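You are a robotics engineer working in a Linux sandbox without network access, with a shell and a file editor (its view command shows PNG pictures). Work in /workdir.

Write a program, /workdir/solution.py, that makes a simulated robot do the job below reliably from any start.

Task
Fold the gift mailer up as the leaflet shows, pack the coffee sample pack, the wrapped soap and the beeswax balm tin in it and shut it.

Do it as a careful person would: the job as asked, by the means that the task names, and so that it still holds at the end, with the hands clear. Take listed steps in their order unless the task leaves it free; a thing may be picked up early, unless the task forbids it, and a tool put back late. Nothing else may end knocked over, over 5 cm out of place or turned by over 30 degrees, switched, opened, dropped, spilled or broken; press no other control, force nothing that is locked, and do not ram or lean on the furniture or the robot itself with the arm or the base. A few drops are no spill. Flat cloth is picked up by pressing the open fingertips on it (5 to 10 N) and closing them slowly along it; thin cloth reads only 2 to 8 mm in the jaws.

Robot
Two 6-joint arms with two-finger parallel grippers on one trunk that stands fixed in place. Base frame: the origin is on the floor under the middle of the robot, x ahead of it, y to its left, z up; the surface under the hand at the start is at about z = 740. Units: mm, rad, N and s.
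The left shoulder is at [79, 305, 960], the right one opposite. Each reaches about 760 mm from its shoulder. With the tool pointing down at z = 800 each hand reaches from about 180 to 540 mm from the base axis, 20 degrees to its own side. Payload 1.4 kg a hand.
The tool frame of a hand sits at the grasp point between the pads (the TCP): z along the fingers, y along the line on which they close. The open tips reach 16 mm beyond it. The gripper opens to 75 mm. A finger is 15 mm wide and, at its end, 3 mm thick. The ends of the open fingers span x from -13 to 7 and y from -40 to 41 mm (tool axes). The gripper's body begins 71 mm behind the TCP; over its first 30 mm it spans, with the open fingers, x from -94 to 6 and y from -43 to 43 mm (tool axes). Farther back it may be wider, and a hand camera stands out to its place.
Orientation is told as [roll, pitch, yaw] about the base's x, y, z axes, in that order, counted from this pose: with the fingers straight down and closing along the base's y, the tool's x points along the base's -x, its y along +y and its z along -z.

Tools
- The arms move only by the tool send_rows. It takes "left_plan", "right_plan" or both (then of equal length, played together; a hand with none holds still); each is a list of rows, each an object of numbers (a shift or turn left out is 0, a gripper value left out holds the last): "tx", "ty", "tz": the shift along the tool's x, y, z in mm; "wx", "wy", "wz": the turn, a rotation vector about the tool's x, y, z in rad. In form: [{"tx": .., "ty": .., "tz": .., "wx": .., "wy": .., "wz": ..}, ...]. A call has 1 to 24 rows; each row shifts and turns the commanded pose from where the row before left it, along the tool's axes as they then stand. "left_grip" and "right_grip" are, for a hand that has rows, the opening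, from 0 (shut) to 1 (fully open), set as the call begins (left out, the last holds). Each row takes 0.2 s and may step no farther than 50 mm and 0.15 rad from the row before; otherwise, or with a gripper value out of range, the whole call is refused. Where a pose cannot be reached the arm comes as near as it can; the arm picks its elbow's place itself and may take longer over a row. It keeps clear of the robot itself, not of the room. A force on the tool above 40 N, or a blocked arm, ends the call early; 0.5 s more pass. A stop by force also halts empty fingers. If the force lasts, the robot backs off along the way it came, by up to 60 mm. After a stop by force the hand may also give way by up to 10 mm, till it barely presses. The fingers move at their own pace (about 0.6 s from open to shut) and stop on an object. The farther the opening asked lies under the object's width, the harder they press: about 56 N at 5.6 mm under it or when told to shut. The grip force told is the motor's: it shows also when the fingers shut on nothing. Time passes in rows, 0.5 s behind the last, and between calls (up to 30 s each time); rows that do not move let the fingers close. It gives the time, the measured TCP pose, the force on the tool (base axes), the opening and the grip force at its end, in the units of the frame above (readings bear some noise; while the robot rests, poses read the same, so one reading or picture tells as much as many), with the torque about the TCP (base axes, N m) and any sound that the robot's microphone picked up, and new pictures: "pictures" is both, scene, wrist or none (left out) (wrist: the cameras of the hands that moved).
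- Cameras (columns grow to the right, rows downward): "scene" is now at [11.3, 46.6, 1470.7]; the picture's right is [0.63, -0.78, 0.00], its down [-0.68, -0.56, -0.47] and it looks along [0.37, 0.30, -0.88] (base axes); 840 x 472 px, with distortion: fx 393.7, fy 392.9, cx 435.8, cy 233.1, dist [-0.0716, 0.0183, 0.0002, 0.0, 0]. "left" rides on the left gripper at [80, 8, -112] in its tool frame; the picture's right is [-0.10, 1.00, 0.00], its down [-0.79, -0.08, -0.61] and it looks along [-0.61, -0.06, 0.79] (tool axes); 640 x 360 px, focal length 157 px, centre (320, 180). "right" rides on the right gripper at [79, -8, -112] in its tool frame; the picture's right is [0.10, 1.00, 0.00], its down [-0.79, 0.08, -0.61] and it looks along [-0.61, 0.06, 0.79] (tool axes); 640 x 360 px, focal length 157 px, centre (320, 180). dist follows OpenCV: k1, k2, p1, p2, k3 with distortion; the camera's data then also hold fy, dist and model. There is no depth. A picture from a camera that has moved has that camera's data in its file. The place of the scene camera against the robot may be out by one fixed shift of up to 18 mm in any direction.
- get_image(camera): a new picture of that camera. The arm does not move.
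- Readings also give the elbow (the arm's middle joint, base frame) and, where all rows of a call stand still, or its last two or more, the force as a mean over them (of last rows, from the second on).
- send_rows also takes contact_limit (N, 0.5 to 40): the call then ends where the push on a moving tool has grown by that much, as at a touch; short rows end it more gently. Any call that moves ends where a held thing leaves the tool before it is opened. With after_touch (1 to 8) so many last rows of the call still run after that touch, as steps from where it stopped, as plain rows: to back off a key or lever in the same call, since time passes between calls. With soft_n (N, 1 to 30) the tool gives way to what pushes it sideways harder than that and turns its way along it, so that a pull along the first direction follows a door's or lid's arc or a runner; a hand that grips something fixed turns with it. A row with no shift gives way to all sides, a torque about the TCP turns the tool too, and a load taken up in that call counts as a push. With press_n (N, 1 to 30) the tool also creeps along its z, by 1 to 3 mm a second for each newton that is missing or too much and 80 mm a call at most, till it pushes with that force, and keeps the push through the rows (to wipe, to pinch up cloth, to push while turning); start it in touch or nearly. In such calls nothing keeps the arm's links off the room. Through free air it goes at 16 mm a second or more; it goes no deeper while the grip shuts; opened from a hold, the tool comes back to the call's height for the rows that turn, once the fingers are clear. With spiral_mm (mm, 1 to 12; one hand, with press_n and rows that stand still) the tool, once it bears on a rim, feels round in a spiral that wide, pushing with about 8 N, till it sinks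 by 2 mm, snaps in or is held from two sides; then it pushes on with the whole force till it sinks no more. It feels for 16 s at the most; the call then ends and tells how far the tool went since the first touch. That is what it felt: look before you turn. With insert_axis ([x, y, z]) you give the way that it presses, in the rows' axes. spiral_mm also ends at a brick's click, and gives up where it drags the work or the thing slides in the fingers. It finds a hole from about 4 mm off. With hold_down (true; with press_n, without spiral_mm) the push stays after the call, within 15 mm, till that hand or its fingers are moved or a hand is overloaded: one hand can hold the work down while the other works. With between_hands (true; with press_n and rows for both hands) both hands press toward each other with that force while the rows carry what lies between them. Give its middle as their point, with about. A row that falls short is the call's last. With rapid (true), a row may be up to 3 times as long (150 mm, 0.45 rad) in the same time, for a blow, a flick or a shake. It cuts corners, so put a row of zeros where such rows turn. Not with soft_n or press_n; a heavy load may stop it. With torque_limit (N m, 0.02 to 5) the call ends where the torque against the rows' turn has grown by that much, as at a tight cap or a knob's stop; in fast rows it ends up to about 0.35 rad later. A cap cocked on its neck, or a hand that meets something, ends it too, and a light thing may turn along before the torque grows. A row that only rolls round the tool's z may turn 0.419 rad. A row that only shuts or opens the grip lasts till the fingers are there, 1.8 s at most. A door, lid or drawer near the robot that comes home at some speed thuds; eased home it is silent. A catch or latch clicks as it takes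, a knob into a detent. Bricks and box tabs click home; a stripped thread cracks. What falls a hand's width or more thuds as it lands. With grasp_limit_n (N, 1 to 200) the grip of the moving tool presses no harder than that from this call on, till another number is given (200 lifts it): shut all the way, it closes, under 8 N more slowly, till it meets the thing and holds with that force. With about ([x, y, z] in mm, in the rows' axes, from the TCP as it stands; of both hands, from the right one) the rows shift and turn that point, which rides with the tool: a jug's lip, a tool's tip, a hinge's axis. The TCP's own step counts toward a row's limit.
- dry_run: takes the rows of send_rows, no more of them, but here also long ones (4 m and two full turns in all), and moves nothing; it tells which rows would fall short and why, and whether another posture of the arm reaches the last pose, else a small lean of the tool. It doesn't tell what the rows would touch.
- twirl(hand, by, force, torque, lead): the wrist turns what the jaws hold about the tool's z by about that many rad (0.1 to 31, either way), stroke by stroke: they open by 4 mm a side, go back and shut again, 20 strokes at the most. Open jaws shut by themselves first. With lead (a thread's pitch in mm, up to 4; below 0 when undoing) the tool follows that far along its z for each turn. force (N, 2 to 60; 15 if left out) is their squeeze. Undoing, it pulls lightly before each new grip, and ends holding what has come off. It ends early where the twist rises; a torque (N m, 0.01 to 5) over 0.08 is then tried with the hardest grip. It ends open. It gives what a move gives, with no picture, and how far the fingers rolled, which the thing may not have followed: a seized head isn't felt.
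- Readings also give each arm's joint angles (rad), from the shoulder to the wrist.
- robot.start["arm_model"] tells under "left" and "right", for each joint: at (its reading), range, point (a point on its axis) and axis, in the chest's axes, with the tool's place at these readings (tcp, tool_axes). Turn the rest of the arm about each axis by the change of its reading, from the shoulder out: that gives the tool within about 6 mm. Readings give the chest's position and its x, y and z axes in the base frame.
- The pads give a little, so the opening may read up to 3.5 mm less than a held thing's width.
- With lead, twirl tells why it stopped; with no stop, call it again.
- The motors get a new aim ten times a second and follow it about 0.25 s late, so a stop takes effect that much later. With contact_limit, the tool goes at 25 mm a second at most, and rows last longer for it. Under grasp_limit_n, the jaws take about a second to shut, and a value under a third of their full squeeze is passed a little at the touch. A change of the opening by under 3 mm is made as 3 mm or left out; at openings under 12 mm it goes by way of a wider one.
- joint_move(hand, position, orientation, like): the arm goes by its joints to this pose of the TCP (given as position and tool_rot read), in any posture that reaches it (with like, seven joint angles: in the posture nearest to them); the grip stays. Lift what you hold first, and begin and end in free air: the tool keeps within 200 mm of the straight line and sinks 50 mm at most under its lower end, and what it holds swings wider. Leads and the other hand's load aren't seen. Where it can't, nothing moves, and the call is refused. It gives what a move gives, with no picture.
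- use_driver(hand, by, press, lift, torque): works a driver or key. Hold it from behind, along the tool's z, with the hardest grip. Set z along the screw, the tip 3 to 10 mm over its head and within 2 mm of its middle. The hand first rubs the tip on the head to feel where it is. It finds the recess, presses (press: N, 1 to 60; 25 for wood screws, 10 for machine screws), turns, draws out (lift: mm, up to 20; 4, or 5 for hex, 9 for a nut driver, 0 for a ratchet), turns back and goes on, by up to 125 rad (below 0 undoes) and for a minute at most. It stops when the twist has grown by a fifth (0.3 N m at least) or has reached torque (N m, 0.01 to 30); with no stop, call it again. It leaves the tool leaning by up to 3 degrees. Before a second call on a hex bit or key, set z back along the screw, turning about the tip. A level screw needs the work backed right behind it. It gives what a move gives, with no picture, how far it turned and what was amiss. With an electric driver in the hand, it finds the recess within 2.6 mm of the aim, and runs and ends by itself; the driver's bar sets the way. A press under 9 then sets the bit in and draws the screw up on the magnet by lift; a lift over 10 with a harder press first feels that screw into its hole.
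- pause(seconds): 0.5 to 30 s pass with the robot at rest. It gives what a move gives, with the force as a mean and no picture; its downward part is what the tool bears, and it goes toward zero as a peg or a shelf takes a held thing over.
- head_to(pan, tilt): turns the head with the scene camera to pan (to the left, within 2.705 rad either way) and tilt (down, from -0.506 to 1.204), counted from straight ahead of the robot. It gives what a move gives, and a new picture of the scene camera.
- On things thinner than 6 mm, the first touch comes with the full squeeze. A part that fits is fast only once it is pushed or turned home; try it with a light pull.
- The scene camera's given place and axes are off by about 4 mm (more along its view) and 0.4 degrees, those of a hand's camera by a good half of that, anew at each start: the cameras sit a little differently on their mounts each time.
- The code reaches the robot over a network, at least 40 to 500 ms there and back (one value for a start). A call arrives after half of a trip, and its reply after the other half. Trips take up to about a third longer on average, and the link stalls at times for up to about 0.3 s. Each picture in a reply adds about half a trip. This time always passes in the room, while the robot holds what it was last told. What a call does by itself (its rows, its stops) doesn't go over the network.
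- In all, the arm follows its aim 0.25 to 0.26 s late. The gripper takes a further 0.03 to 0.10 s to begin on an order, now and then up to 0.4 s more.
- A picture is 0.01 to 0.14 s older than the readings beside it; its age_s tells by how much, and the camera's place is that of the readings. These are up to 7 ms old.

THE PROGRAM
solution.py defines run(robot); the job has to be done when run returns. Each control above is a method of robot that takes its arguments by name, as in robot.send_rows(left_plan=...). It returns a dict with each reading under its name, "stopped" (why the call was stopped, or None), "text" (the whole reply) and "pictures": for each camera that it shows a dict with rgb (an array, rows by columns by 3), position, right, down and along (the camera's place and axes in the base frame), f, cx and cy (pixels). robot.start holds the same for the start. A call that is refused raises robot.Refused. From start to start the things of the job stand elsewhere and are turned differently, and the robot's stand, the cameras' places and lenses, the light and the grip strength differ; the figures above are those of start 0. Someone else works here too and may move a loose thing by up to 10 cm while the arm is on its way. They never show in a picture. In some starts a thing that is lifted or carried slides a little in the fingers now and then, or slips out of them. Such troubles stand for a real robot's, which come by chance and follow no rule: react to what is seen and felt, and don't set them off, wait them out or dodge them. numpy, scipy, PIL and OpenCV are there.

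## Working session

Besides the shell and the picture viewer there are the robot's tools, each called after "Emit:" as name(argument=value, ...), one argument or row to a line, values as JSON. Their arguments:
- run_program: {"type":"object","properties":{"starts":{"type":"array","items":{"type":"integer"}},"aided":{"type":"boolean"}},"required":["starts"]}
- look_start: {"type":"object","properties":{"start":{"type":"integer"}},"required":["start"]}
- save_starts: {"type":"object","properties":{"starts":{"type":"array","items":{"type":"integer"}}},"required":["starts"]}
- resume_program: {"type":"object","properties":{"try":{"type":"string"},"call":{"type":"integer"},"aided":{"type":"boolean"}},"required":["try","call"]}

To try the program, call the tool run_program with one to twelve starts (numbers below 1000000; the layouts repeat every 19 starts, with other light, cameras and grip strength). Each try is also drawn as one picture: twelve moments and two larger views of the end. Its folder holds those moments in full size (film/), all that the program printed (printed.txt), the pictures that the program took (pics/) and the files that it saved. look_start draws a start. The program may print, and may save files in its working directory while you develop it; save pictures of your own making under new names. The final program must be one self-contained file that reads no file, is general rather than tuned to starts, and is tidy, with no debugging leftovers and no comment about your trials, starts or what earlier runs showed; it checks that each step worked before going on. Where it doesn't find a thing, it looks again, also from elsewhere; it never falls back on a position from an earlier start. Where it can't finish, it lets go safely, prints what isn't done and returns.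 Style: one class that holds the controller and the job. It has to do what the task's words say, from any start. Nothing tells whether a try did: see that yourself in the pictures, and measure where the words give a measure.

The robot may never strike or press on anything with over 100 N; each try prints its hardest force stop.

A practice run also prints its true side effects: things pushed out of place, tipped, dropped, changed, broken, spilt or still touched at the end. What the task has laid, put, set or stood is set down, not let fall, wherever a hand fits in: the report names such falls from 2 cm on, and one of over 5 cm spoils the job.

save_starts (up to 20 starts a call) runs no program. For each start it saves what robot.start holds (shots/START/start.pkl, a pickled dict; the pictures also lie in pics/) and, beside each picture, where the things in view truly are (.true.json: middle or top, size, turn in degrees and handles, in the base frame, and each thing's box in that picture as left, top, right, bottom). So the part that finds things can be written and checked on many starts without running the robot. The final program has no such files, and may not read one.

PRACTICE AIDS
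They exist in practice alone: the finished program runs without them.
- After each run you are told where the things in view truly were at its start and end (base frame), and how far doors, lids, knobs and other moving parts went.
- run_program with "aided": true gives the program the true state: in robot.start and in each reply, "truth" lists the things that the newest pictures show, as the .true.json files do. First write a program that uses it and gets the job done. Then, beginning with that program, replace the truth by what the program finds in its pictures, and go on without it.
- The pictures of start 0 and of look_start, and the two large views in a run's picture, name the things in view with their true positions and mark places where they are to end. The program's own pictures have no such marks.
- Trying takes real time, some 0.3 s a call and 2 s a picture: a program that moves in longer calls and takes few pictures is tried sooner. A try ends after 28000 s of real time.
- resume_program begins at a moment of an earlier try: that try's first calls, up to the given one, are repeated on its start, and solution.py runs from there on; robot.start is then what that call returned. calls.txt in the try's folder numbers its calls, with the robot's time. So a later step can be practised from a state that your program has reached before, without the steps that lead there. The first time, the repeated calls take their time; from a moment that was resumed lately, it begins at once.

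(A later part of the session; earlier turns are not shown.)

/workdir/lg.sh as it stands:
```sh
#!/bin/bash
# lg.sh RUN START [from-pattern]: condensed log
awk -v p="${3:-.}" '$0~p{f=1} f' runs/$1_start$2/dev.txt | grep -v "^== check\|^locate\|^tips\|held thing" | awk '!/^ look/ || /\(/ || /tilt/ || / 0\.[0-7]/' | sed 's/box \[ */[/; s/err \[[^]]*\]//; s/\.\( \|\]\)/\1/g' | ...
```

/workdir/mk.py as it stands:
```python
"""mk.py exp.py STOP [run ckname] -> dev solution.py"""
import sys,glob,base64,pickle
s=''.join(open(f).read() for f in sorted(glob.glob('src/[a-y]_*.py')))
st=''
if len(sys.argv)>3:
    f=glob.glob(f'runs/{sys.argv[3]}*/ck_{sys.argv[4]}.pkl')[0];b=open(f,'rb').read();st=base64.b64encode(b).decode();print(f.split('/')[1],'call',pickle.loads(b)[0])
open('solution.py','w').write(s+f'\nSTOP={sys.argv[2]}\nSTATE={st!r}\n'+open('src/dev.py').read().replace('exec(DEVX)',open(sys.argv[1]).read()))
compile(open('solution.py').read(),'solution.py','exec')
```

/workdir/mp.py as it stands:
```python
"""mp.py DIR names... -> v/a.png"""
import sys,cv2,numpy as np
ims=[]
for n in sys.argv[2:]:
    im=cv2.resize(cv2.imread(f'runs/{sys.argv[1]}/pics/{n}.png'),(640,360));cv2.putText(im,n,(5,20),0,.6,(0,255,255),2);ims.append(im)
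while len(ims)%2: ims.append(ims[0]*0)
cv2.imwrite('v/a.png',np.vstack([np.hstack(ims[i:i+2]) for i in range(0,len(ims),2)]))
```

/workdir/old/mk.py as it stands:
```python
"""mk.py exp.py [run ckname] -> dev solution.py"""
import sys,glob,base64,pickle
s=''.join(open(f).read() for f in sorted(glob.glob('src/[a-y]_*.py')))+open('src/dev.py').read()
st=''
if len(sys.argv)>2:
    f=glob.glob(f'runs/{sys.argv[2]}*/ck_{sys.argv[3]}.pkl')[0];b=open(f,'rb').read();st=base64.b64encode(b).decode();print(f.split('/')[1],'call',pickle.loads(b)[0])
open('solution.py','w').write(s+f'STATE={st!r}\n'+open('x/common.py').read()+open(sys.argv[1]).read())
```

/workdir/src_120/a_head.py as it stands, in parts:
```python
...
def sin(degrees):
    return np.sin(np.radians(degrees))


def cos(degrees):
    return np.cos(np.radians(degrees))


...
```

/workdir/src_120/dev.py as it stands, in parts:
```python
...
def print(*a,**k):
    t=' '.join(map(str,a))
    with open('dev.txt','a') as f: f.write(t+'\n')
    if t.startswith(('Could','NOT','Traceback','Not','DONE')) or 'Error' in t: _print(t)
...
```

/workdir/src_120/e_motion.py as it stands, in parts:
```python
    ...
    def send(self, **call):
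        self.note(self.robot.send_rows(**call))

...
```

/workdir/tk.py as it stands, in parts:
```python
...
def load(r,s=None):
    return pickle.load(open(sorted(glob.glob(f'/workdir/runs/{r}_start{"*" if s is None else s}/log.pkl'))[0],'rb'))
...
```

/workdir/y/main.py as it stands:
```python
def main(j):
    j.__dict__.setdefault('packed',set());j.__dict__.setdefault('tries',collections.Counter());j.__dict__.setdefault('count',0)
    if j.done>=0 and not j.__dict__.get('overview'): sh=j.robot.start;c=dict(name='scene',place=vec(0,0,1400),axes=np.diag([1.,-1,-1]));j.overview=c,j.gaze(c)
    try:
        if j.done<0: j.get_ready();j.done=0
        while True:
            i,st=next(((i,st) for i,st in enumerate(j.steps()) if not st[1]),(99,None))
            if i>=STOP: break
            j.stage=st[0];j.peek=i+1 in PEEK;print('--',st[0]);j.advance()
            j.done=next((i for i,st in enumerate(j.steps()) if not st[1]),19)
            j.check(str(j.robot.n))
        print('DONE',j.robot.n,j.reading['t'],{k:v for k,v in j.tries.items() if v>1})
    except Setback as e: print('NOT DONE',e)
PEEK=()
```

Emit:
resume_program(
  try="121_start3969",
  call=412,
  aided=true,
)

```text
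start 3969: the program crashed; ended at 632 s after 3 calls; force stops 0; side effects: parcel box lid is still touched; parcel box right dust is still touched; parcel box left side is still touched; parcel box left inner is still touched; picture: runs/122_start3969/film.png
truly, at the start (base frame, mm): gift mailer middle [367.0, 133.0, 741.0], turned -81.0 degrees; coffee sample pack middle [437.0, -128.0, 756.0], turned -81.0 degrees; gift mailer inside top [371.0, 134.0, 743.0], turned -81.0 degrees; wrapped soap middle [351.0, -141.0, 756.0], turned -81.0 degrees; beeswax balm tin middle [279.0, -152.0, 756.0], turned -81.0 degrees; gift mailer front wall middle [293.0, 122.0, 741.0], turned to 0.0 degrees (shut 90.0, open 0.0); goods board middle [363.0, -139.0, 744.0], turned -81.0 degrees; gift mailer right front ear middle [310.0, 17.0, 741.0], turned to -0.0 degrees (shut 90.0, open 0.0); gift mailer right inner wall middle [393.0, -39.0, 741.0], turned to 0.0 degrees (shut 90.0, open 0.0); gift mailer right outer wall middle [384.0, 19.0, 741.0], turned to -0.0 degrees (shut 90.0, open 0.0); gift mailer left front ear middle [278.0, 227.0, 741.0], turned to -0.0 degrees (shut 90.0, open 0.0); gift mailer back wall middle [442.0, 144.0, 741.0], turned to -0.0 degrees (shut 90.0, open 0.0); gift mailer right wall top middle [389.0, -10.0, 741.0], turned to -0.0 degrees (shut 90.0, open 0.0); gift mailer left outer wall middle [349.0, 247.0, 741.0], turned to -0.0 degrees (shut 90.0, open 0.0); gift mailer right back ear middle [456.0, 39.0, 741.0], turned to 0.0 degrees (shut 90.0, open 0.0); gift mailer left wall top middle [345.0, 276.0, 741.0], turned to -0.0 degrees (shut 90.0, open 0.0)
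truly, at the end (base frame, mm): gift mailer middle [380.0, 185.0, 742.0], turned -84.0 degrees; coffee sample pack middle [437.0, -128.0, 756.0], turned -81.0 degrees; gift mailer inside top [384.0, 186.0, 743.0], turned -84.0 degrees; wrapped soap middle [351.0, -141.0, 756.0], turned -81.0 degrees; beeswax balm tin middle [279.0, -152.0, 756.0], turned -81.0 degrees; gift mailer left inner wall middle [371.0, 267.0, 772.0], turned to 122.4 degrees (shut 90.0, open 0.0); gift mailer left outer wall middle [370.0, 273.0, 768.0], turned to 90.5 degrees (shut 90.0, open 0.0); gift mailer right lid wing middle [458.0, 97.0, 839.0], turned to -1.1 degrees (shut 90.0, open 0.0); gift mailer left wall top middle [371.0, 270.0, 796.0], turned to 56.9 degrees (shut 90.0, open 0.0); gift mailer left back ear middle [409.0, 274.0, 773.0], turned to 90.0 degrees (shut 90.0, open 0.0); gift mailer left front ear middle [340.0, 267.0, 769.0], turned to 89.8 degrees (shut 90.0, open 0.0); gift mailer right back ear middle [428.0, 102.0, 773.0], turned to 81.3 degrees (shut 90.0, open 0.0); gift mailer lid middle [447.0, 193.0, 838.0], turned to 23.4 degrees (shut 90.0, open 0.0); gift mailer left lid wing middle [437.0, 288.0, 838.0], turned to 0.3 degrees (shut 90.0, open 0.0); gift mailer back wall middle [438.0, 192.0, 766.0], turned to 67.9 degrees (shut 90.0, open 0.0); gift mailer front wall middle [328.0, 180.0, 768.0], turned to 83.4 degrees (shut 90.0, open 0.0)
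truly, parts that move: gift mailer front wall turns from 90 (shut) to 0 (open) degrees: 0 at the start, 0 to 149.9 on the way, 83.4 at the end; gift mailer right front ear turns from 90 (shut) to 0 (open) degrees: -0 at the start, -33.8 to 153.2 on the way, 89.3 at the end; gift mailer right inner wall turns from 90 (shut) to 0 (open) degrees: 0 at the start, 0 to 0 on the way, -0 at the end; gift mailer right outer wall turns from 90 (shut) to 0 (open) degrees: -0 at the start, -0 to 1.1 on the way, 0.4 at the end; gift mailer left front ear turns from 90 (shut) to 0 (open) degrees: -0 at the start, -33.8 to 150.1 on the way, 89.8 at the end; gift mailer back wall turns from 90 (shut) to 0 (open) degrees: -0 at the start, -0.1 to 137.4 on the way, 67.9 at the end; gift mailer right wall top turns from 90 (shut) to 0 (open) degrees: -0 at the start, -0 to 0.1 on the way, 0.1 at the end; gift mailer left outer wall turns from 90 (shut) to 0 (open) degrees: -0 at the start, -0 to 91.7 on the way, 90.5 at the end
t: 631.5
left_position: [375.9, 271.6, 769.5]
left_tool_rot: [-0.007, -0.627, 0.092]
left_force: [-7.8, -0.6, 24.7]
left_mean force: [-8.49, -1.15, 25.08]
left_wrist_torque: [-0.03, 0.39, -0.11]
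left_opening: 8.2
left_grip_force: 52.2
left_joint angles: [0.129, 0.29, 0.0, 2.604, -0.367, 1.695, 0.182]
left_elbow: [154.0, 288.0, 1213.2]
right_position: [458.4, 117.8, 837.4]
right_tool_rot: [-0.094, -1.096, 1.792]
right_force: [0.4, 0.3, 0.0]
right_mean force: [0.67, 0.74, -0.33]
right_wrist_torque: [0.09, 0.15, -0.07]
right_opening: 2.3
right_grip_force: 58.4
right_joint angles: [0.614, 0.909, 0.0, 1.381, 0.098, 0.674, -0.744]
right_elbow: [246.0, -168.0, 1122.1]
chest position: [-0.5, -0.3, 959.9]
chest axes: [[1.0, 0.0, 0.0004], [0.0, 1.0, 0.0002], [-0.0004, -0.0002, 1.0]]
head pan, tilt: [0.25, 1.052]
mailer None [380.0, 185.0, 742.0] -84.0 0
mailer inside None None  
mailer left inner wall 122.4 [371.0, 267.0, 772.0]  
mailer left outer wall 90.5 [370.0, 273.0, 768.0]  
mailer right lid wing -1.1 [458.0, 97.0, 839.0]  
mailer left wall top 56.9 [371.0, 270.0, 796.0]  
mailer left back ear 90.0 [409.0, 274.0, 773.0]  
mailer left front ear 89.8 [340.0, 267.0, 769.0]  
mailer right back ear 81.3 [428.0, 102.0, 773.0]  
mailer lid 23.4 [447.0, 193.0, 838.0]  
mailer left lid wing 0.3 [437.0, 288.0, 838.0]  
mailer back wall 67.9 [438.0, 192.0, 766.0]  
mailer front wall 83.4 [328.0, 180.0, 768.0]  
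Traceback (most recent call last):
  File "solution.py", line 11, in run
    raise SystemError('probe only')
SystemError: probe only
```

```bash
cd /workdir && cp solution_120.py solution.py; ls -dt runs/* | head -1; ls $(ls -dt runs/* | head -1)/pics
```

```text
runs/122_start3969
457_scene.json
457_scene.png
458_left.json
458_left.png
459_right.json
459_right.png
```

```bash
cd /workdir && python mp.py 121_start3969 087_scene 122_left 147_scene 148_left 156_right 171_left 180_scene 205_left 229_scene 230_left; grep -n "def look" -A62 src/c_sight.py src/d_find.py | cut -d- -f3- | head -150
```

```text
src/d_find.py:42:    def look(self, *cameras, shift=1.5):
        """Brings the estimate up to date; shift is how far the mailer may have been moved since the last look."""
        shots = [self.shoot(name) for name in cameras]
        for name in HANDS:
            self.doubt(name, .15)
        if self.explain(shots, (shift, 20)) < .6:
            raise Setback('the mailer does not show where it should be')
        for shot in shots:
            self.balance(shot)
        return shots

    def explain(self, shots, shifts):
        """Fits the pictures, with ever more doubt about the mailer's place. Tells the share of edges that match."""
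        state, covariance = self.state, self.covariance
        for shift in shifts:
            self.state, self.covariance = state.copy(), covariance.copy()
            self.doubt('box', (shift, shift, shift / 2))
            share = self.fit(shots)[1]
            if share >= .6:
                return share
        self.state, self.covariance = state, covariance
        return share

    def reconsider(self, shots, creases):
        """Tries other angles for the creases, together and one by one, and keeps those that match the pictures best."""
        best = self.state.copy(), self.covariance.copy()
        record, share = np.add(self.fit(shots), (1, 0))
        fitted = self.state, self.covariance
        for group in [creases] * (len(creases) > 1) + [[crease] for crease in creases]:
            state, covariance = best
            for angle in (4, 22, 40, 58, 76, 94):
                self.state, self.covariance = state.copy(), covariance.copy()
                for crease in group:
                    self.expect(crease, angle, 8)
                prior = self.state.copy(), self.covariance.copy()
                result = self.fit(shots)
                if result[0] > record:
                    (record, share), best, fitted = result, prior, (self.state, self.covariance)
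        self.state, self.covariance = fitted
        return share

    def survey(self, creases=()):
        """Takes the hands aside and finds out where the mailer is and how these creases stand."""
        for crease in ('front wall', 'back wall', 'lid', 'tuck flap'):
            self.doubt(crease, 5 if self[crease] > 10 and len(self.locked) < 2 else 1)
        for hand in HANDS:
            self.doubt(hand, .15)
        state, covariance = self.state, self.covariance
        for poses, pan in (WATCHING, None), (PARKED, PANS[1]), (PARKED, PANS[2]), (WATCHING, PANS[0]):
            self.park(poses)
            if pan is not None:
                self.turn_head(pan)
            shots = [self.shoot(name) for name in ('scene',) + HANDS * bool(creases)]
            for span, loose in (0, creases), (40, creases), (180, creases), (40, CREASES):
                self.state, self.covariance = state.copy(), covariance.copy()
                self.doubt('box', (12, 12, 6))
                if span:
                    self.search_mailer(shots[0], self['box'][2] + np.arange(-span, span, 4), 200)
                if self.reconsider(shots, loose) > .72:
                    return
        self.state, self.covariance = state, covariance
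        raise Setback('the mailer is not to be seen')
```

View /workdir/v/a.png

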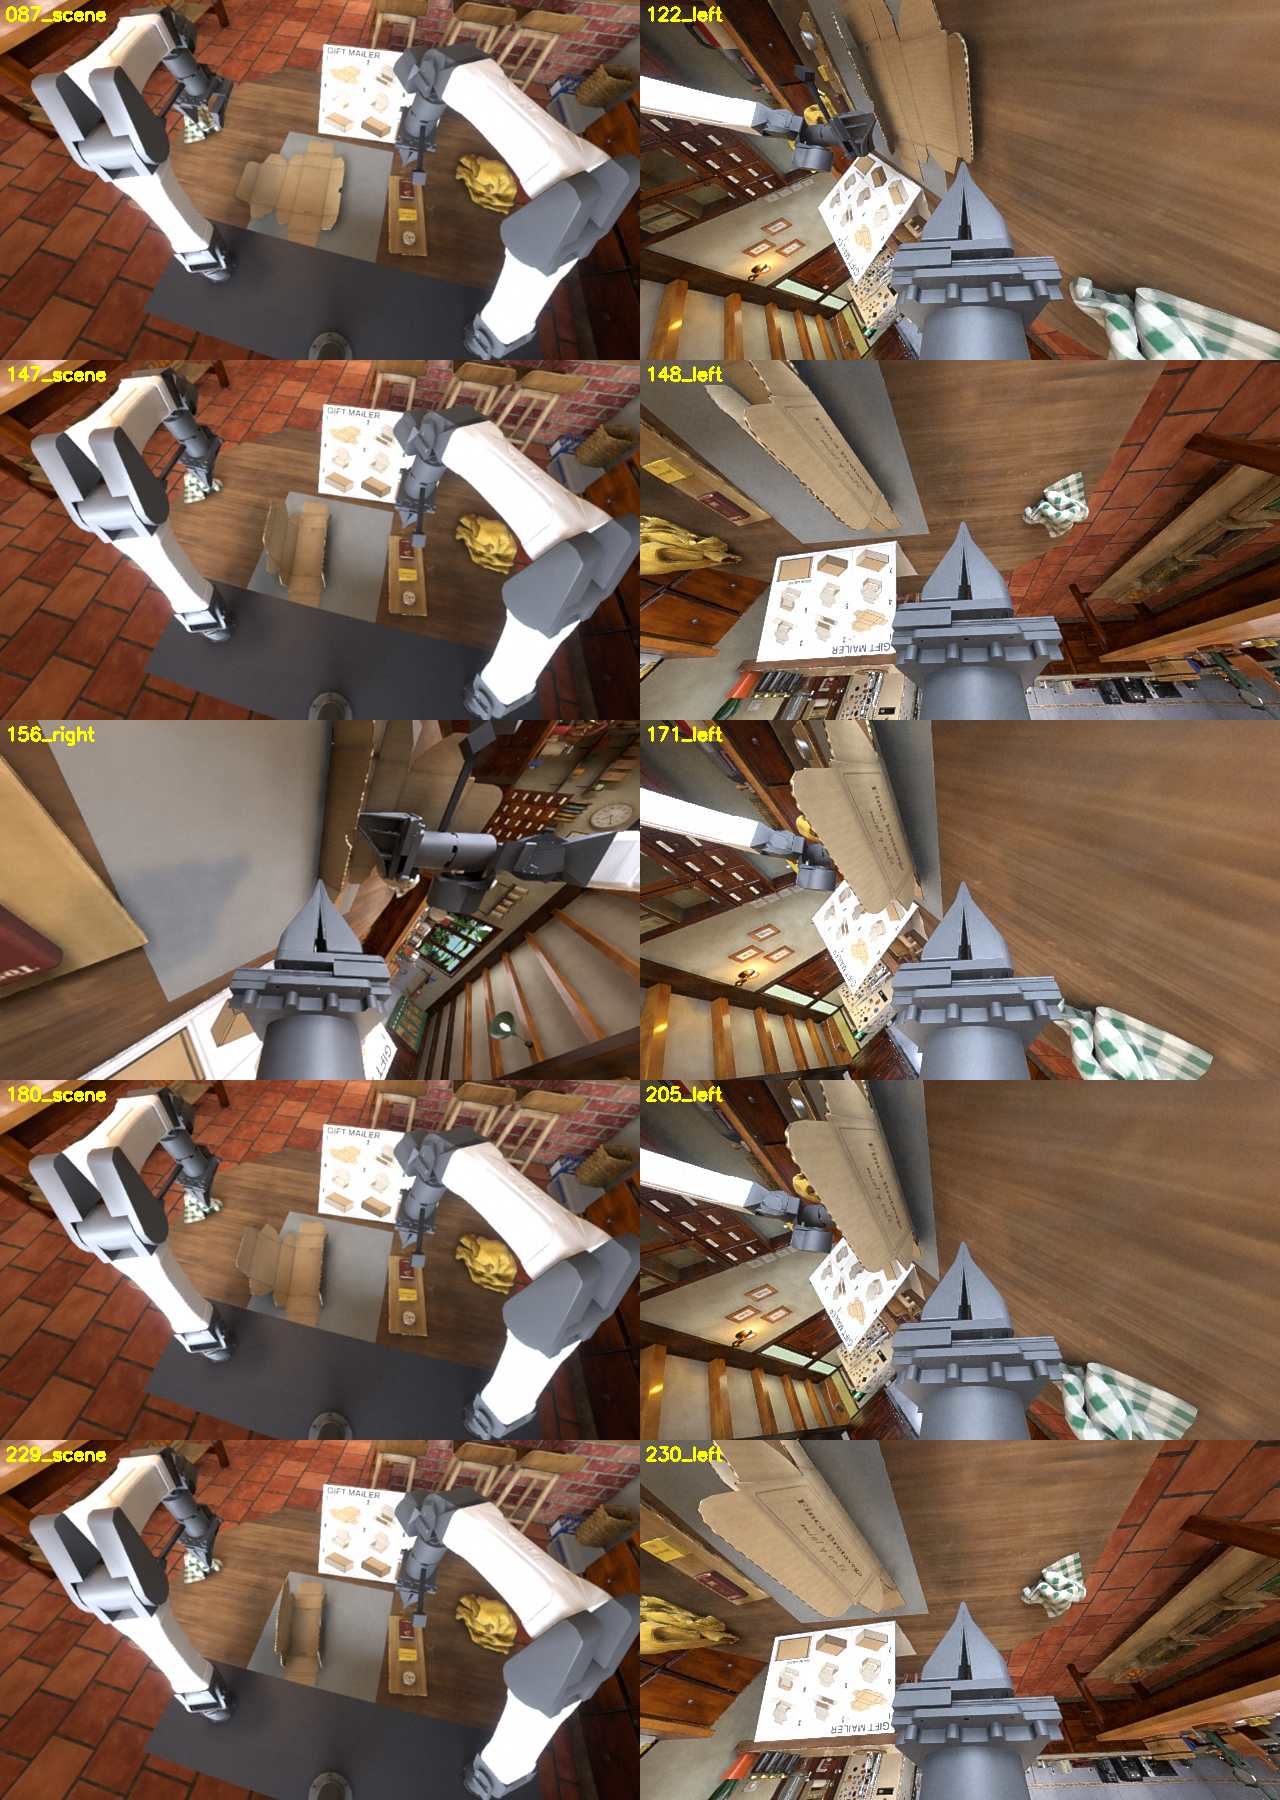

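```bash
cd /workdir && sed -n 84,142p runs/121_start3969/calls.txt | tr '\n' ';' | sed 's/send_rows/r/g'; echo; grep -n "def arc" -A8 src/*.py | cut -d- -f3-; grep -n "def on_panel" -A12 src/*.py | cut -d- -f3-; grep -n "^PANELS" -B3 -A22 src/a_head.py; grep -n "^SET\|^LOCKED\|^CARD\|^TIP" src/a_head.py; grep -h "survey" runs/11[0-9]_start*/dev.txt runs/10[0-9]_start*/dev.txt 2>/dev/null | grep -E "bw=(6|7|8)[0-9]" | grep -v "rfe=\|lfe=" | sed 's/box.*err \[[^]]*\]//' | head -50
```

```text
84 145.4 s r;85 146.3 s r;86 147.0 s r;87 147.8 s r;88 148.6 s r;89 149.4 s r;90 150.1 s r;91 150.9 s r;92 151.7 s r;93 152.5 s r;94 153.2 s r;95 154.0 s r;96 154.8 s r;97 155.6 s r;98 156.3 s r;99 158.3 s r;100 161.3 s r;101 163.9 s r;102 163.9 s get_image;103 165.3 s r;104 166.1 s r;105 169.2 s r;106 171.8 s pause;107 174.5 s r;108 176.5 s r;109 177.8 s r;110 178.6 s r;111 179.4 s r;112 180.2 s r;113 180.9 s r;114 181.7 s r;115 182.5 s r;116 183.3 s r;117 184.2 s r;118 185.2 s r;119 186.1 s r;120 194.7 s pause;121 196.8 s r;122 199.4 s r;123 201.4 s r;124 201.5 s get_image;125 201.6 s get_image;126 201.7 s get_image;127 215.9 s r;128 215.9 s get_image;129 217.1 s r;130 219.8 s r;131 221.8 s r;132 221.9 s get_image;133 223.2 s r;134 223.9 s r;135 225.1 s r;136 226.1 s r;137 227.1 s r;138 228.1 s r;139 229.0 s r;140 230.1 s r;141 231.1 s r;142 231.9 s r;
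src/a_head.py:160:def arc(x, end, angle, radius):
    """A point of the front (end -1) or back wall (end 1), so far from its crease, when it is raised to this angle."""
    return vec(x, end * (49 + radius * cos(angle)), CARD / 2 + radius * sin(angle))


def panel_frames(angles):
    """Rotation and shift that take each panel from the flat blank to where these crease angles put it."""
    frames = {'base': (np.eye(3), np.zeros(3))}
    for name in CREASES:
src/b_kin.py:48:    def on_panel(self, panel, x, y, gap, angles):
        """A point so far off the outside of a panel when the creases are at these angles, and the way into it."""
        turn, shift = panel_frames(angles)[panel]
        return turn @ vec(x, y, -gap) + shift, turn[:, 2]

    def heading(self):
        return turned(UP, self['box'][2])

    def to_world(self, point):
        return vec(*self['box'][:2], TABLE + self['table']) + np.asarray(point, float) @ self.heading().T

    def to_box(self, point):
        return (np.asarray(point, float) - self.to_world((0, 0, 0))) @ self.heading()
24-# name: (parent, point on the crease, crease axis, outline)
25-EAR = [(85.3, 100), (105, 98.5), (130.3, 83.2), (130.3, 55.8), (126, 51.8), (85.3, 51.8)]
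26-WING = [(77.5, 105), (88, 107), (97, 112.5), (106, 122.5), (114, 133.5), (122, 146), (122, 174.8), (77.5, 190.7)]
27:PANELS = {
28-    'base': (None, (0, 0), (1, 0), [(-88.2, -49), (88.2, -49), (88.2, 49), (-88.2, 49)]),
29-    'front wall': ('base', (0, -49), (-1, 0), [(85.3, -49), (85.3, -101.7), (10.3, -101.7), (7.2, -94.5), (0, -91.5),
30-                                               (-7.2, -94.5), (-10.3, -101.7), (-85.3, -101.7), (-85.3, -49)]),
31-    'back wall': ('base', (0, 49), (1, 0), [(85.3, 49), (85.3, 101.9), (-85.3, 101.9), (-85.3, 49)]),
32-    'lid': ('back wall', (0, 101.9), (1, 0), [(78, 101.9), (78, 196.8), (-78, 196.8), (-78, 101.9)]),
33-    'tuck flap': ('lid', (0, 196.8), (1, 0), [(73, 196.8), (73, 227), (70, 235), (63, 241), (54, 243.7), (-54, 243.7),
34-                                              (-63, 241), (-70, 235), (-73, 227), (-73, 196.8)]),
35-    **{f'{side} {name}': (parent.format(side), (s * x, 0), (0, -s), [(s * u, v) for u, v in outline])
36-       for side, s in (('left', -1), ('right', 1)) for name, parent, x, outline in (
37-           ('front ear', 'front wall', 85, [(u, -v) for u, v in EAR]),
38-           ('back ear', 'back wall', 85, EAR),
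39-           ('lid wing', 'lid', 77.5, WING),
40-           ('outer wall', 'base', 88.2, [(88.2, -49.8), (141.4, -49.8), (141.4, 49.8), (88.2, 49.8)]),
41-           ('wall top', '{} outer wall', 141.4, [(141.4, -45.8), (148.1, -45.5), (148.1, 45.5), (141.4, 45.8)]),
42-           ('inner wall', '{} wall top', 148.1, [(148.1, -45.5), (200, -43.2), (200, 43.2), (148.1, 45.5)]))}}
43-CREASES = list(PANELS)[1:]
44-SET = 78                                             # an ear or a wing that rests farther in than this is folded
45-LOCKED = {'outer wall': 90, 'wall top': 83, 'inner wall': 97, 'front ear': 90, 'back ear': 90}
46-
47-# Colours are told as tones: brightness, red over blue and green over blue, on a log scale.
48-KRAFT = np.array([0, .65, .55])
49-LIFTS = (0, .6, 1.2, -.6)                            # changes of bias that allow for shade and glare
16:CARD = 2.7
17:TIP = 16.
44:SET = 78                                             # an ear or a wing that rests farther in than this is folded
45:LOCKED = {'outer wall': 90, 'wall top': 83, 'inner wall': 97, 'front ear': 90, 'back ear': 90}
 survey 151 0.98  fw=85 bw=78 tf=25 
 survey 121 0.98  fw=85 bw=78 l=7 tf=22(25) 
 survey 141 0.98  fw=85 bw=78 tf=25 
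 survey 186 0.99  fw=85 bw=77 tf=25(28) 
 survey 142 0.97  fw=85 bw=79 tf=24 
 survey 133 0.97  fw=85 bw=78 tf=27 
 survey 156 0.99  fw=84 bw=79 tf=25 
 survey 122 0.95  fw=84 bw=78 tf=24 
 survey 109 0.96  fw=84 bw=79 tf=24 
 survey 111 0.98  fw=83 bw=78 tf=25 
 survey 105 0.99  fw=85 bw=77 tf=24 
 survey 124 0.96  fw=84 bw=79 tf=24 
 survey 179 0.97  fw=85 bw=78 tf=24 
 survey 198 0.99  fw=83 bw=79 tf=25 
 survey 119 0.97  fw=84 bw=79 tf=24 
 survey 159 0.99  fw=84 bw=78 tf=24 
 survey 401 0.99  fw=90 bw=89 l=3 tf=24 lwt=82(89) row=90 rwt=80 riw=99 
 survey 438 0.98  fw=90 bw=89 l=3 tf=24 lwt=82(88) row=90 rwt=80 riw=99 
 survey 501 0.98  fw=90 bw=89 l=3 tf=24 lwt=82(88) row=90 rwt=80 riw=99 
 survey 535 0.98  fw=90 bw=89 l=3 tf=24 lwt=82(88) row=90 rwt=80 riw=99 
 survey 160 0.98  fw=85 bw=78 tf=24 
 survey 137 0.98  fw=83 bw=79 tf=25 
 survey 151 0.99  fw=85 bw=79 tf=24 
 survey 138 0.98  fw=85 bw=78 tf=25 
```

```bash
cd /workdir && cat > y/probe.py <<'E'
def run(robot):
    s = robot.start
    print(*[(k, s[k]) for k in ('left_position', 'left_tool_rot', 'left_force', 'right_position', 'right_force')])
    seen = {}
    for c in ('scene', 'left', 'right'):
        for t in robot.get_image(camera=c).get('truth', []):
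            seen[t['name']] = t
    print([(n[12:], t.get('now')) for n, t in seen.items() if n.startswith('gift') and abs(t.get('now') or 0) > 1], seen.get('gift mailer'))
    raise SystemExit(1)
E
cp y/probe.py solution.py
```

```text
(no output)
```

Emit:
resume_program(
  try="121_start3969",
  call=119,
  aided=true,
)

```text
start 3969: the program crashed; ended at 186 s after 3 calls; force stops 0; side effects: parcel box front is still touched; parcel box back is still touched; picture: runs/123_start3969/film.png
truly, at the start (base frame, mm): gift mailer middle [367.0, 133.0, 741.0], turned -81.0 degrees; coffee sample pack middle [437.0, -128.0, 756.0], turned -81.0 degrees; gift mailer inside top [371.0, 134.0, 743.0], turned -81.0 degrees; wrapped soap middle [351.0, -141.0, 756.0], turned -81.0 degrees; beeswax balm tin middle [279.0, -152.0, 756.0], turned -81.0 degrees; gift mailer front wall middle [293.0, 122.0, 741.0], turned to 0.0 degrees (shut 90.0, open 0.0); goods board middle [363.0, -139.0, 744.0], turned -81.0 degrees; gift mailer right front ear middle [310.0, 17.0, 741.0], turned to -0.0 degrees (shut 90.0, open 0.0); gift mailer right inner wall middle [393.0, -39.0, 741.0], turned to 0.0 degrees (shut 90.0, open 0.0); gift mailer right outer wall middle [384.0, 19.0, 741.0], turned to -0.0 degrees (shut 90.0, open 0.0); gift mailer left front ear middle [278.0, 227.0, 741.0], turned to -0.0 degrees (shut 90.0, open 0.0); gift mailer back wall middle [442.0, 144.0, 741.0], turned to -0.0 degrees (shut 90.0, open 0.0); gift mailer right wall top middle [389.0, -10.0, 741.0], turned to -0.0 degrees (shut 90.0, open 0.0); gift mailer left outer wall middle [349.0, 247.0, 741.0], turned to -0.0 degrees (shut 90.0, open 0.0); gift mailer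 right back ear middle [456.0, 39.0, 741.0], turned to 0.0 degrees (shut 90.0, open 0.0); gift mailer left wall top middle [345.0, 276.0, 741.0], turned to -0.0 degrees (shut 90.0, open 0.0)
truly, at the end (base frame, mm): gift mailer middle [382.0, 150.0, 741.0], turned 8.0 degrees; coffee sample pack middle [437.0, -128.0, 756.0], turned -81.0 degrees; gift mailer inside top [381.0, 154.0, 743.0], turned 8.0 degrees; wrapped soap middle [351.0, -141.0, 756.0], turned -81.0 degrees; beeswax balm tin middle [279.0, -152.0, 756.0], turned -81.0 degrees; gift mailer back wall middle [375.0, 193.0, 768.0], turned to 101.4 degrees (shut 90.0, open 0.0); gift mailer front wall middle [385.0, 124.0, 755.0], turned to 148.9 degrees (shut 90.0, open 0.0); gift mailer lid middle [380.0, 161.0, 832.0], turned to 23.4 degrees (shut 90.0, open 0.0); gift mailer right front ear middle [489.0, 132.0, 763.0], turned to -29.5 degrees (shut 90.0, open 0.0); gift mailer right back ear middle [480.0, 209.0, 766.0], turned to 0.2 degrees (shut 90.0, open 0.0); gift mailer right lid wing middle [475.0, 175.0, 833.0], turned to 0.1 degrees (shut 90.0, open 0.0); gift mailer tuck flap middle [386.0, 119.0, 888.0], turned to 9.5 degrees (shut 90.0, open 0.0); gift mailer left back ear middle [270.0, 178.0, 766.0], turned to 0.1 degrees (shut 90.0, open 0.0); gift mailer left front ear middle [284.0, 102.0, 763.0], turned to -29.5 degrees (shut 90.0, open 0.0); gift mailer left lid wing middle [285.0, 147.0, 833.0], turned to 0.1 degrees (shut 90.0, open 0.0); gift mailer left outer wall middle [268.0, 133.0, 742.0], turned to 0.1 degrees (shut 90.0, open 0.0)
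truly, parts that move: gift mailer front wall turns from 90 (shut) to 0 (open) degrees: 0 at the start, 0 to 148.9 on the way, 148.9 at the end; gift mailer right front ear turns from 90 (shut) to 0 (open) degrees: -0 at the start, -29.5 to -0 on the way, -29.5 at the end; gift mailer right inner wall turns from 90 (shut) to 0 (open) degrees: 0 at the start, 0 to 0 on the way, -0 at the end; gift mailer right outer wall turns from 90 (shut) to 0 (open) degrees: -0 at the start, -0 to 0.1 on the way, 0.1 at the end; gift mailer left front ear turns from 90 (shut) to 0 (open) degrees: -0 at the start, -29.5 to -0 on the way, -29.5 at the end; gift mailer back wall turns from 90 (shut) to 0 (open) degrees: -0 at the start, -0.1 to 101.4 on the way, 101.4 at the end; gift mailer right wall top turns from 90 (shut) to 0 (open) degrees: -0 at the start, -0 to -0 on the way, -0 at the end; gift mailer left outer wall turns from 90 (shut) to 0 (open) degrees: -0 at the start, -0 to 0.1 on the way, 0.1 at the end
('left_position', [395.2, 208.8, 775.9]) ('left_tool_rot', [-0.742, 0.009, 0.112]) ('left_force', [-1.0, 7.0, 0.3]) ('right_position', [409.1, 130.4, 771.6]) ('right_force', [2.7, -6.1, 9.6])
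[('back wall', 101.4), ('front wall', 148.9), ('lid', 23.4), ('right front ear', -29.4), ('tuck flap', 9.5), ('left front ear', -29.4)] {'name': 'gift mailer', 'centre': [382.0, 150.0, 741.0], 'size': [176.0, 98.0, 3.0], 'yaw': 8.0, 'tilt': 0, 'foot_top_z': [740.0, 743.0]}
```

Emit:
resume_program(
  try="121_start3969",
  call=109,
  aided=true,
)

```text
start 3969: the program crashed; ended at 178 s after 3 calls; force stops 0; side effects: parcel box front is still touched; parcel box lid is still touched; picture: runs/124_start3969/film.png
truly, at the start (base frame, mm): gift mailer middle [367.0, 133.0, 741.0], turned -81.0 degrees; coffee sample pack middle [437.0, -128.0, 756.0], turned -81.0 degrees; gift mailer inside top [371.0, 134.0, 743.0], turned -81.0 degrees; wrapped soap middle [351.0, -141.0, 756.0], turned -81.0 degrees; beeswax balm tin middle [279.0, -152.0, 756.0], turned -81.0 degrees; gift mailer front wall middle [293.0, 122.0, 741.0], turned to 0.0 degrees (shut 90.0, open 0.0); goods board middle [363.0, -139.0, 744.0], turned -81.0 degrees; gift mailer right front ear middle [310.0, 17.0, 741.0], turned to -0.0 degrees (shut 90.0, open 0.0); gift mailer right inner wall middle [393.0, -39.0, 741.0], turned to 0.0 degrees (shut 90.0, open 0.0); gift mailer right outer wall middle [384.0, 19.0, 741.0], turned to -0.0 degrees (shut 90.0, open 0.0); gift mailer left front ear middle [278.0, 227.0, 741.0], turned to -0.0 degrees (shut 90.0, open 0.0); gift mailer back wall middle [442.0, 144.0, 741.0], turned to -0.0 degrees (shut 90.0, open 0.0); gift mailer right wall top middle [389.0, -10.0, 741.0], turned to -0.0 degrees (shut 90.0, open 0.0); gift mailer left outer wall middle [349.0, 247.0, 741.0], turned to -0.0 degrees (shut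 90.0, open 0.0); gift mailer right back ear middle [456.0, 39.0, 741.0], turned to 0.0 degrees (shut 90.0, open 0.0); gift mailer left wall top middle [345.0, 276.0, 741.0], turned to -0.0 degrees (shut 90.0, open 0.0)
truly, at the end (base frame, mm): gift mailer middle [382.0, 150.0, 741.0], turned 8.0 degrees; coffee sample pack middle [437.0, -128.0, 756.0], turned -81.0 degrees; gift mailer inside top [381.0, 154.0, 743.0], turned 8.0 degrees; wrapped soap middle [351.0, -141.0, 756.0], turned -81.0 degrees; beeswax balm tin middle [279.0, -152.0, 756.0], turned -81.0 degrees; gift mailer front wall middle [386.0, 123.0, 756.0], turned to 147.0 degrees (shut 90.0, open 0.0); gift mailer lid middle [364.0, 266.0, 804.0], turned to 43.9 degrees (shut 90.0, open 0.0); gift mailer right lid wing middle [459.0, 280.0, 805.0], turned to 0.1 degrees (shut 90.0, open 0.0); gift mailer back wall middle [371.0, 223.0, 751.0], turned to 21.8 degrees (shut 90.0, open 0.0); gift mailer right front ear middle [490.0, 133.0, 762.0], turned to -23.3 degrees (shut 90.0, open 0.0); gift mailer tuck flap middle [361.0, 291.0, 870.0], turned to 9.5 degrees (shut 90.0, open 0.0); gift mailer right outer wall middle [495.0, 166.0, 742.0], turned to 0.1 degrees (shut 90.0, open 0.0); gift mailer right back ear middle [476.0, 237.0, 751.0], turned to 0.2 degrees (shut 90.0, open 0.0); gift mailer right wall top middle [525.0, 171.0, 742.0], turned to -0.0 degrees (shut 90.0, open 0.0); gift mailer left lid wing middle [269.0, 252.0, 805.0], turned to 0.1 degrees (shut 90.0, open 0.0); gift mailer left front ear middle [283.0, 102.0, 762.0], turned to -23.3 degrees (shut 90.0, open 0.0)
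truly, parts that move: gift mailer front wall turns from 90 (shut) to 0 (open) degrees: 0 at the start, 0 to 147 on the way, 147 at the end; gift mailer right front ear turns from 90 (shut) to 0 (open) degrees: -0 at the start, -23.3 to -0 on the way, -23.3 at the end; gift mailer right inner wall turns from 90 (shut) to 0 (open) degrees: 0 at the start, 0 to 0 on the way, -0 at the end; gift mailer right outer wall turns from 90 (shut) to 0 (open) degrees: -0 at the start, -0 to 0.1 on the way, 0.1 at the end; gift mailer left front ear turns from 90 (shut) to 0 (open) degrees: -0 at the start, -23.3 to -0 on the way, -23.3 at the end; gift mailer back wall turns from 90 (shut) to 0 (open) degrees: -0 at the start, -0.1 to 22.6 on the way, 21.8 at the end; gift mailer right wall top turns from 90 (shut) to 0 (open) degrees: -0 at the start, -0 to -0 on the way, -0 at the end; gift mailer left outer wall turns from 90 (shut) to 0 (open) degrees: -0 at the start, -0 to 0.1 on the way, 0 at the end
('left_position', [397.8, 279.3, 795.6]) ('left_tool_rot', [-1.08, -0.03, 0.14]) ('left_force', [0.3, 3.5, 1.6]) ('right_position', [409.1, 129.5, 772.6]) ('right_force', [2.8, -7.4, 10.1])
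[('front wall', 147.0), ('lid', 44.1), ('back wall', 21.8), ('right front ear', -23.2), ('tuck flap', 9.5), ('left front ear', -23.2)] {'name': 'gift mailer', 'centre': [382.0, 150.0, 741.0], 'size': [176.0, 98.0, 3.0], 'yaw': 8.0, 'tilt': 0, 'foot_top_z': [740.0, 743.0]}
```

```bash
cd /workdir && cp solution_120.py solution.py; ls runs/123*/pics runs/124*/pics
```

```text
runs/123_start3969/pics:
144_scene.json
144_scene.png
145_left.json
145_left.png
146_right.json
146_right.png

runs/124_start3969/pics:
133_scene.json
133_scene.png
134_left.json
134_left.png
135_right.json
135_right.png
```

```bash
cd /workdir && python - <<'E'
import glob,pickle,numpy as np,re
for d in sorted(glob.glob('runs/1[01][0-9]_start*'))+sorted(glob.glob('runs/9[5-9]_start*')):
    try: W=pickle.load(open(d+'/ways.pkl','rb'));T={int(l.split()[0]):l for l in open(d+'/trace.txt')}
    except Exception as e: continue
    for st,n,hand,way,pad in W:
        if st=='raise the walls' and hand=='left' and np.allclose(way[0],[28,49+42*np.cos(np.radians(7)),1.35+42*np.sin(np.radians(7))],atol=.1):
            g=lambda k: re.search(r'l \[([^\]]*)\]',T[k]).group(1).replace('.','') if k in T else ''
            s=[l for l in open(d+'/dev.txt') if l.startswith(' survey') and int(l.split()[1])>n][:1]
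            print(d[5:],n,'|'.join(g(n+k) for k in range(0,5)), re.sub(r'.*\] ','',s[0]).strip() if s else '')
E
```

```text
102_start10 139  21 216   6| 28 106  24|24 85 46|25 83 48|24 65 49 fw=84 bw=79 tf=25
102_start12 105  27 220  11| 33 106  27|30 81 43|30 81 43|29 70 49 fw=84 bw=78 tf=24
102_start13 91  29 219   8| 34 105  29|31 81 42|31 80 43|31 68 49 fw=84 bw=79 tf=24
102_start14 93  29 218  10| 32 103  25|31 87 43|28 77 42|28 69 45 fw=83 bw=78 tf=25
102_start7 86  30 219  11| 37 104  24|34 81 40|34 80 40|34 73 45 fw=85 bw=77 tf=24
102_start9 105  30 219   8| 30 106  23|30 87 44|29 78 41|29 70 45 fw=84 bw=79 tf=24
104_start0 161  25 219  10| 32 104  27|28 80 41|28 80 41|28 72 46 fw=85 bw=78 tf=24
104_start15 181  30 217  12| 33 105  27|31 80 43|31 79 43|31 69 48 fw=83 bw=79 tf=25
104_start17 101  17 220  11| 23 110  25|21 88 47|22 79 45|22 66 50 fw=84 bw=79 tf=24
104_start18 140  25 220   9| 30 105  24|28 86 44|25 79 41|25 72 45 fw=84 bw=78 tf=24
104_start3 142  27 220  13| 32 103  28|30 81 42|30 80 41|29 72 45 fw=85 bw=78 tf=24
106_start15 121  28 218  11| 32 106  28|30 87 47|29 77 46|29 63 52 fw=83 bw=79 tf=25
107_start15 121 | 36 105  27||32 83 43| fw=85 bw=79 tf=24
108_start11 232  21 221  12| 29 106  24|27 85 46|24 79 42|24 73 46 fw=86 bw=78 tf=24 lfe=-3 rfe=-3
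108_start18 206  23 221   9| 28 106  26|27 83 40|27 82 40|27 74 45 fw=88 bw=79 tf=25 lfe=-11(-2) rfe=-11(-2)
108_start2 104  27 218  11| 36 102  25|31 79 40|30 78 40|30 72 44 fw=86 bw=78 tf=25 lfe=-7(-4) rfe=-7(-1)
108_start4 118  30 219  10| 34 107  26|31 86 47|31 77 45|30 68 49 fw=88 bw=79 tf=24 lfe=-11(-3) rfe=-11(-2)
108_start6 123  29 220  10| 37 103  24|33 78 39|33 78 40|33 72 43 fw=86 bw=78 tf=24 lfe=-8(-3) rfe=-8(-1)
108_start8 131  27 222   9| 35 105  28|33 86 47|32 79 47|32 69 49 fw=87 bw=78 tf=29 lfe=-8(-5) rfe=-8(-3)
109_start19 171  27 218   9| 34 105  22|31 84 45|29 77 42|29 72 44 fw=86 bw=78 tf=25 lfe=-6 rfe=-6(-1)
109_start4 115  29 218  10| 34 105  26|32 84 47|30 75 45|30 65 50 fw=86 bw=78 tf=25 lfe=-6(-2) rfe=-6(-2)
109_start6 121  28 217  10| 33 103  25|31 84 43|29 77 40|29 71 44 fw=85 bw=78 tf=25
110_start11 136  27 220  10| 34 106  23|32 84 46|29 78 42|29 70 47 fw=86 bw=78 tf=25 lfe=-6 rfe=-6(-2)
110_start19 229  23 219  10| 35 103  23|28 79 39|28 77 40|27 71 43 fw=86 bw=78 tf=29 lfe=-6(-3) rfe=-6(-1)
110_start37 164  26 217   9| 35 100  26|33 82 46|29 75 42|29 68 47 fw=86 bw=78 tf=24 lfe=-6(-1) rfe=-6(-1)
111_start20 133  29 219  11| 37 103  28|32 82 42|32 79 42|32 72 47 fw=85 bw=78 tf=25
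111_start21 103  28 220  11| 30 102  22|30 85 35|30 84 35|30 81 37 fw=85 bw=78 l=7 tf=22(25)
111_start22 122  29 220  13| 39 102  25|33 80 38|33 79 39|33 72 43 fw=85 bw=78 tf=25
111_start24 126  28 218  12| 35 104  28|34 80 41|34 79 42|33 69 48 fw=86 bw=78 tf=28 lfe=-6 rfe=-6(-2)
111_start30 168  28 220  11| 34 103  22|29 81 40|28 78 39|27 73 42 fw=85 bw=77 tf=25(28)
111_start38 224  24 221  11| 32 105  26|30 84 48|29 83 49|29 69 48 fw=86 bw=78 tf=25 lfe=-8(-3) rfe=-8(-3)
113_start199 124  28 219   9| 31 106  28|29 88 47|27 77 45|28 66 50 fw=85 bw=79 tf=24
113_start203 116  29 219  12| 37 105  27|35 87 46|32 77 44|32 68 49 fw=85 bw=78 tf=27
```

```bash
cd /workdir && (cat y/base.py y/main.py; echo 'PEEK=(7,)'; echo '_m=main
def main(j):
    _m(j);raise SystemExit(1)') > y/run.py; python mk.py y/run.py 7
```

```text
(no output)
```

Emit:
run_program(
  starts=[3969],
  aided=true,
)

```text
start 3969: the program crashed; ended at 196 s after 160 calls; force stops 0; side effects: none; picture: runs/125_start3969/film.png
truly, at the start (base frame, mm): gift mailer middle [367.0, 133.0, 741.0], turned -81.0 degrees; coffee sample pack middle [437.0, -128.0, 756.0], turned -81.0 degrees; gift mailer inside top [371.0, 134.0, 743.0], turned -81.0 degrees; wrapped soap middle [351.0, -141.0, 756.0], turned -81.0 degrees; beeswax balm tin middle [279.0, -152.0, 756.0], turned -81.0 degrees; gift mailer front wall middle [293.0, 122.0, 741.0], turned to 0.0 degrees (shut 90.0, open 0.0); goods board middle [363.0, -139.0, 744.0], turned -81.0 degrees; gift mailer right front ear middle [310.0, 17.0, 741.0], turned to -0.0 degrees (shut 90.0, open 0.0); gift mailer right inner wall middle [393.0, -39.0, 741.0], turned to 0.0 degrees (shut 90.0, open 0.0); gift mailer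 right outer wall middle [384.0, 19.0, 741.0], turned to -0.0 degrees (shut 90.0, open 0.0); gift mailer left front ear middle [278.0, 227.0, 741.0], turned to -0.0 degrees (shut 90.0, open 0.0); gift mailer back wall middle [442.0, 144.0, 741.0], turned to -0.0 degrees (shut 90.0, open 0.0); gift mailer right wall top middle [389.0, -10.0, 741.0], turned to -0.0 degrees (shut 90.0, open 0.0); gift mailer left outer wall middle [349.0, 247.0, 741.0], turned to -0.0 degrees (shut 90.0, open 0.0); gift mailer right back ear middle [456.0, 39.0, 741.0], turned to 0.0 degrees (shut 90.0, open 0.0); gift mailer left wall top middle [345.0, 276.0, 741.0], turned to -0.0 degrees (shut 90.0, open 0.0)
truly, at the end (base frame, mm): gift mailer middle [369.0, 181.0, 741.0], turned 7.0 degrees; coffee sample pack middle [437.0, -128.0, 756.0], turned -81.0 degrees; gift mailer inside top [368.0, 185.0, 743.0], turned 7.0 degrees; wrapped soap middle [351.0, -141.0, 756.0], turned -81.0 degrees; beeswax balm tin middle [279.0, -152.0, 756.0], turned -81.0 degrees; gift mailer tuck flap middle [360.0, 257.0, 908.0], turned to 24.6 degrees (shut 90.0, open 0.0); gift mailer lid middle [361.0, 251.0, 840.0], turned to -0.6 degrees (shut 90.0, open 0.0); gift mailer right lid wing middle [456.0, 263.0, 840.0], turned to 0.1 degrees (shut 90.0, open 0.0); goods board middle [363.0, -139.0, 744.0], turned -81.0 degrees; gift mailer left lid wing middle [265.0, 240.0, 840.0], turned to 0.1 degrees (shut 90.0, open 0.0); gift mailer back wall middle [362.0, 235.0, 768.0], turned to 77.8 degrees (shut 90.0, open 0.0); gift mailer front wall middle [375.0, 131.0, 768.0], turned to 86.4 degrees (shut 90.0, open 0.0); gift mailer left front ear middle [270.0, 116.0, 766.0], turned to -7.4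 degrees (shut 90.0, open 0.0); gift mailer right back ear middle [468.0, 248.0, 766.0], turned to -1.3 degrees (shut 90.0, open 0.0); gift mailer right front ear middle [480.0, 140.0, 766.0], turned to -7.4 degrees (shut 90.0, open 0.0); gift mailer left back ear middle [257.0, 223.0, 766.0], turned to -1.3 degrees (shut 90.0, open 0.0)
truly, parts that move: gift mailer front wall turns from 90 (shut) to 0 (open) degrees: 0 at the start, 0 to 144.7 on the way, 86.4 at the end; gift mailer right front ear turns from 90 (shut) to 0 (open) degrees: -0 at the start, -18.6 to 0.1 on the way, -7.4 at the end; gift mailer right inner wall turns from 90 (shut) to 0 (open) degrees: 0 at the start, 0 to 0 on the way, -0 at the end; gift mailer right outer wall turns from 90 (shut) to 0 (open) degrees: -0 at the start, -0 to 0.1 on the way, 0 at the end; gift mailer left front ear turns from 90 (shut) to 0 (open) degrees: -0 at the start, -18.6 to -0 on the way, -7.4 at the end; gift mailer back wall turns from 90 (shut) to 0 (open) degrees: -0 at the start, -0.1 to 136.3 on the way, 77.8 at the end; gift mailer right wall top turns from 90 (shut) to 0 (open) degrees: -0 at the start, -0 to -0 on the way, 0 at the end; gift mailer left outer wall turns from 90 (shut) to 0 (open) degrees: -0 at the start, -0 to 0.2 on the way, 0 at the end
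DONE 160 195.1 {}
```

```bash
cd /workdir && cp solution_120.py solution.py; ./lg.sh 125 3969 "raise the walls" 140 | head -90; ls runs/125_start3969/ck*
```

```text
-- raise the walls
 peek 72 l [-15 10 92] [370 173 6] fw=24
 peek 75 l [-12 9 22] [370 173 6] fw=24
 peek 77 l [-16 13 -1] [370 173 6] fw=24
 peek 79 r [ 28 -122 78] [370 173 6] fw=24
 peek 82 r [ 30 -122 9] [370 173 6] fw=24
 peek 84 r [ 28 -123 7] [370 173 6] fw=24
 peek 86 r [ 29 -89 7] [370 173 6] fw=24
 peek 88 r [ 31 -85 14] [370 173 6] fw=28
 peek 90 r [ 30 -82 19] [370 173 6] fw=34
 peek 92 r [ 30 -79 26] [370 173 6] fw=41
 peek 94 r [ 29 -75 30] [370 173 6] fw=46
 peek 96 r [ 29 -73 31] [370 173 6] fw=49
 peek 98 r [ 28 -71 32] [370 173 6] fw=52
 peek 100 r [ 28 -68 35] [370 173 6] fw=57
 peek 102 r [ 28 -64 37] [370 173 6] fw=63
 peek 104 r [ 28 -59 40] [370 173 6] fw=71
 peek 106 r [ 28 -51 42] [370 173 6] fw=82
 peek 108 r [ 27 -42 43] [370 173 6] fw=94
 peek 110 r [ 25 -35 42] [370 173 6] fw=104
 peek 112 r [ 25 -28 40] [370 173 6] fw=113
 peek 114 r [ 25 -19 36] [370 173 6] fw=128
 peek 116 r [ 25 -15 32] [370 173 6] fw=134
 peek 118 r [ 24 -13 26] [370 173 6] fw=139 lfe=-10 rfe=-10
 peek 120 l [-16 -61 169] [370 173 6] fw=141 lfe=-10 rfe=-10
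 peek 122 l [ 28 265 79] [370 173 6] fw=142 tf=24 lfe=-10 rfe=-10
 look 123 l 0.96 [370 173 6] lfe=-10(-7)
 peek 125 l [ 28 266 6] [370 173 6] fw=142 tf=24 lfe=-11 rfe=-11
 peek 127 l [ 26 109 153] [370 173 6] fw=142 bw=56 l=13 tf=32 lfe=-11 rfe=-11
 peek 130 l [ 26 218 11] [370 173 6] fw=142 bw=26 tf=26 lfe=-11 rfe=-11
 peek 132 l [ 33 101 25] [371 168 5] fw=144 bw=37 l=4 tf=26 lfe=-14 rfe=-14
 peek 134 l [31 83 44] [371 168 5] fw=144 bw=48 l=2 tf=26 lfe=-15 rfe=-15
 peek 136 l [30 76 43] [371 168 5] fw=144 bw=53 tf=26 lfe=-16 rfe=-16
 peek 138 l [30 69 45] [371 168 5] fw=144 bw=60 tf=26 lfe=-16 rfe=-16
 peek 140 l [30 59 49] [371 168 5] fw=144 bw=71 tf=26 lfe=-16 rfe=-16
 peek 142 l [29 48 52] [371 168 5] fw=144 bw=84 tf=26 lfe=-17 rfe=-17
 peek 144 l [27 38 41] [371 168 5] fw=144 bw=97 tf=26 lfe=-17 rfe=-17
 peek 146 l [28 28 39] [371 168 5] fw=144 bw=110 tf=26 lfe=-17 rfe=-17
 peek 148 l [27 18 34] [371 168 5] fw=144 bw=126 tf=26 lfe=-17 rfe=-17
 peek 150 l [27 12 30] [371 168 5] fw=144 bw=136 tf=25 lfe=-18 rfe=-18
 peek 153 l [ 26 131 83] [371 168 5] fw=145 bw=79 tf=25 lfe=-19 rfe=-19
 peek 155 r [ 27 -96 98] [369 181 7] fw=86 bw=78 tf=25 lfe=-7 rfe=-7
 peek 157 l [ 28 262 235] r [ -25 -239 236] [369 181 7] fw=86 bw=78 tf=25 lfe=-7 rfe=-7
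 survey 160 0.98 [369 181 7] fw=86 bw=78 tf=25 lfe=-7 rfe=-7(-2) 
DONE 160 195.1 {}
runs/125_start3969/ck_160.pkl
runs/125_start3969/ck_5.pkl
runs/125_start3969/ck_52.pkl
runs/125_start3969/ck_70.pkl
```

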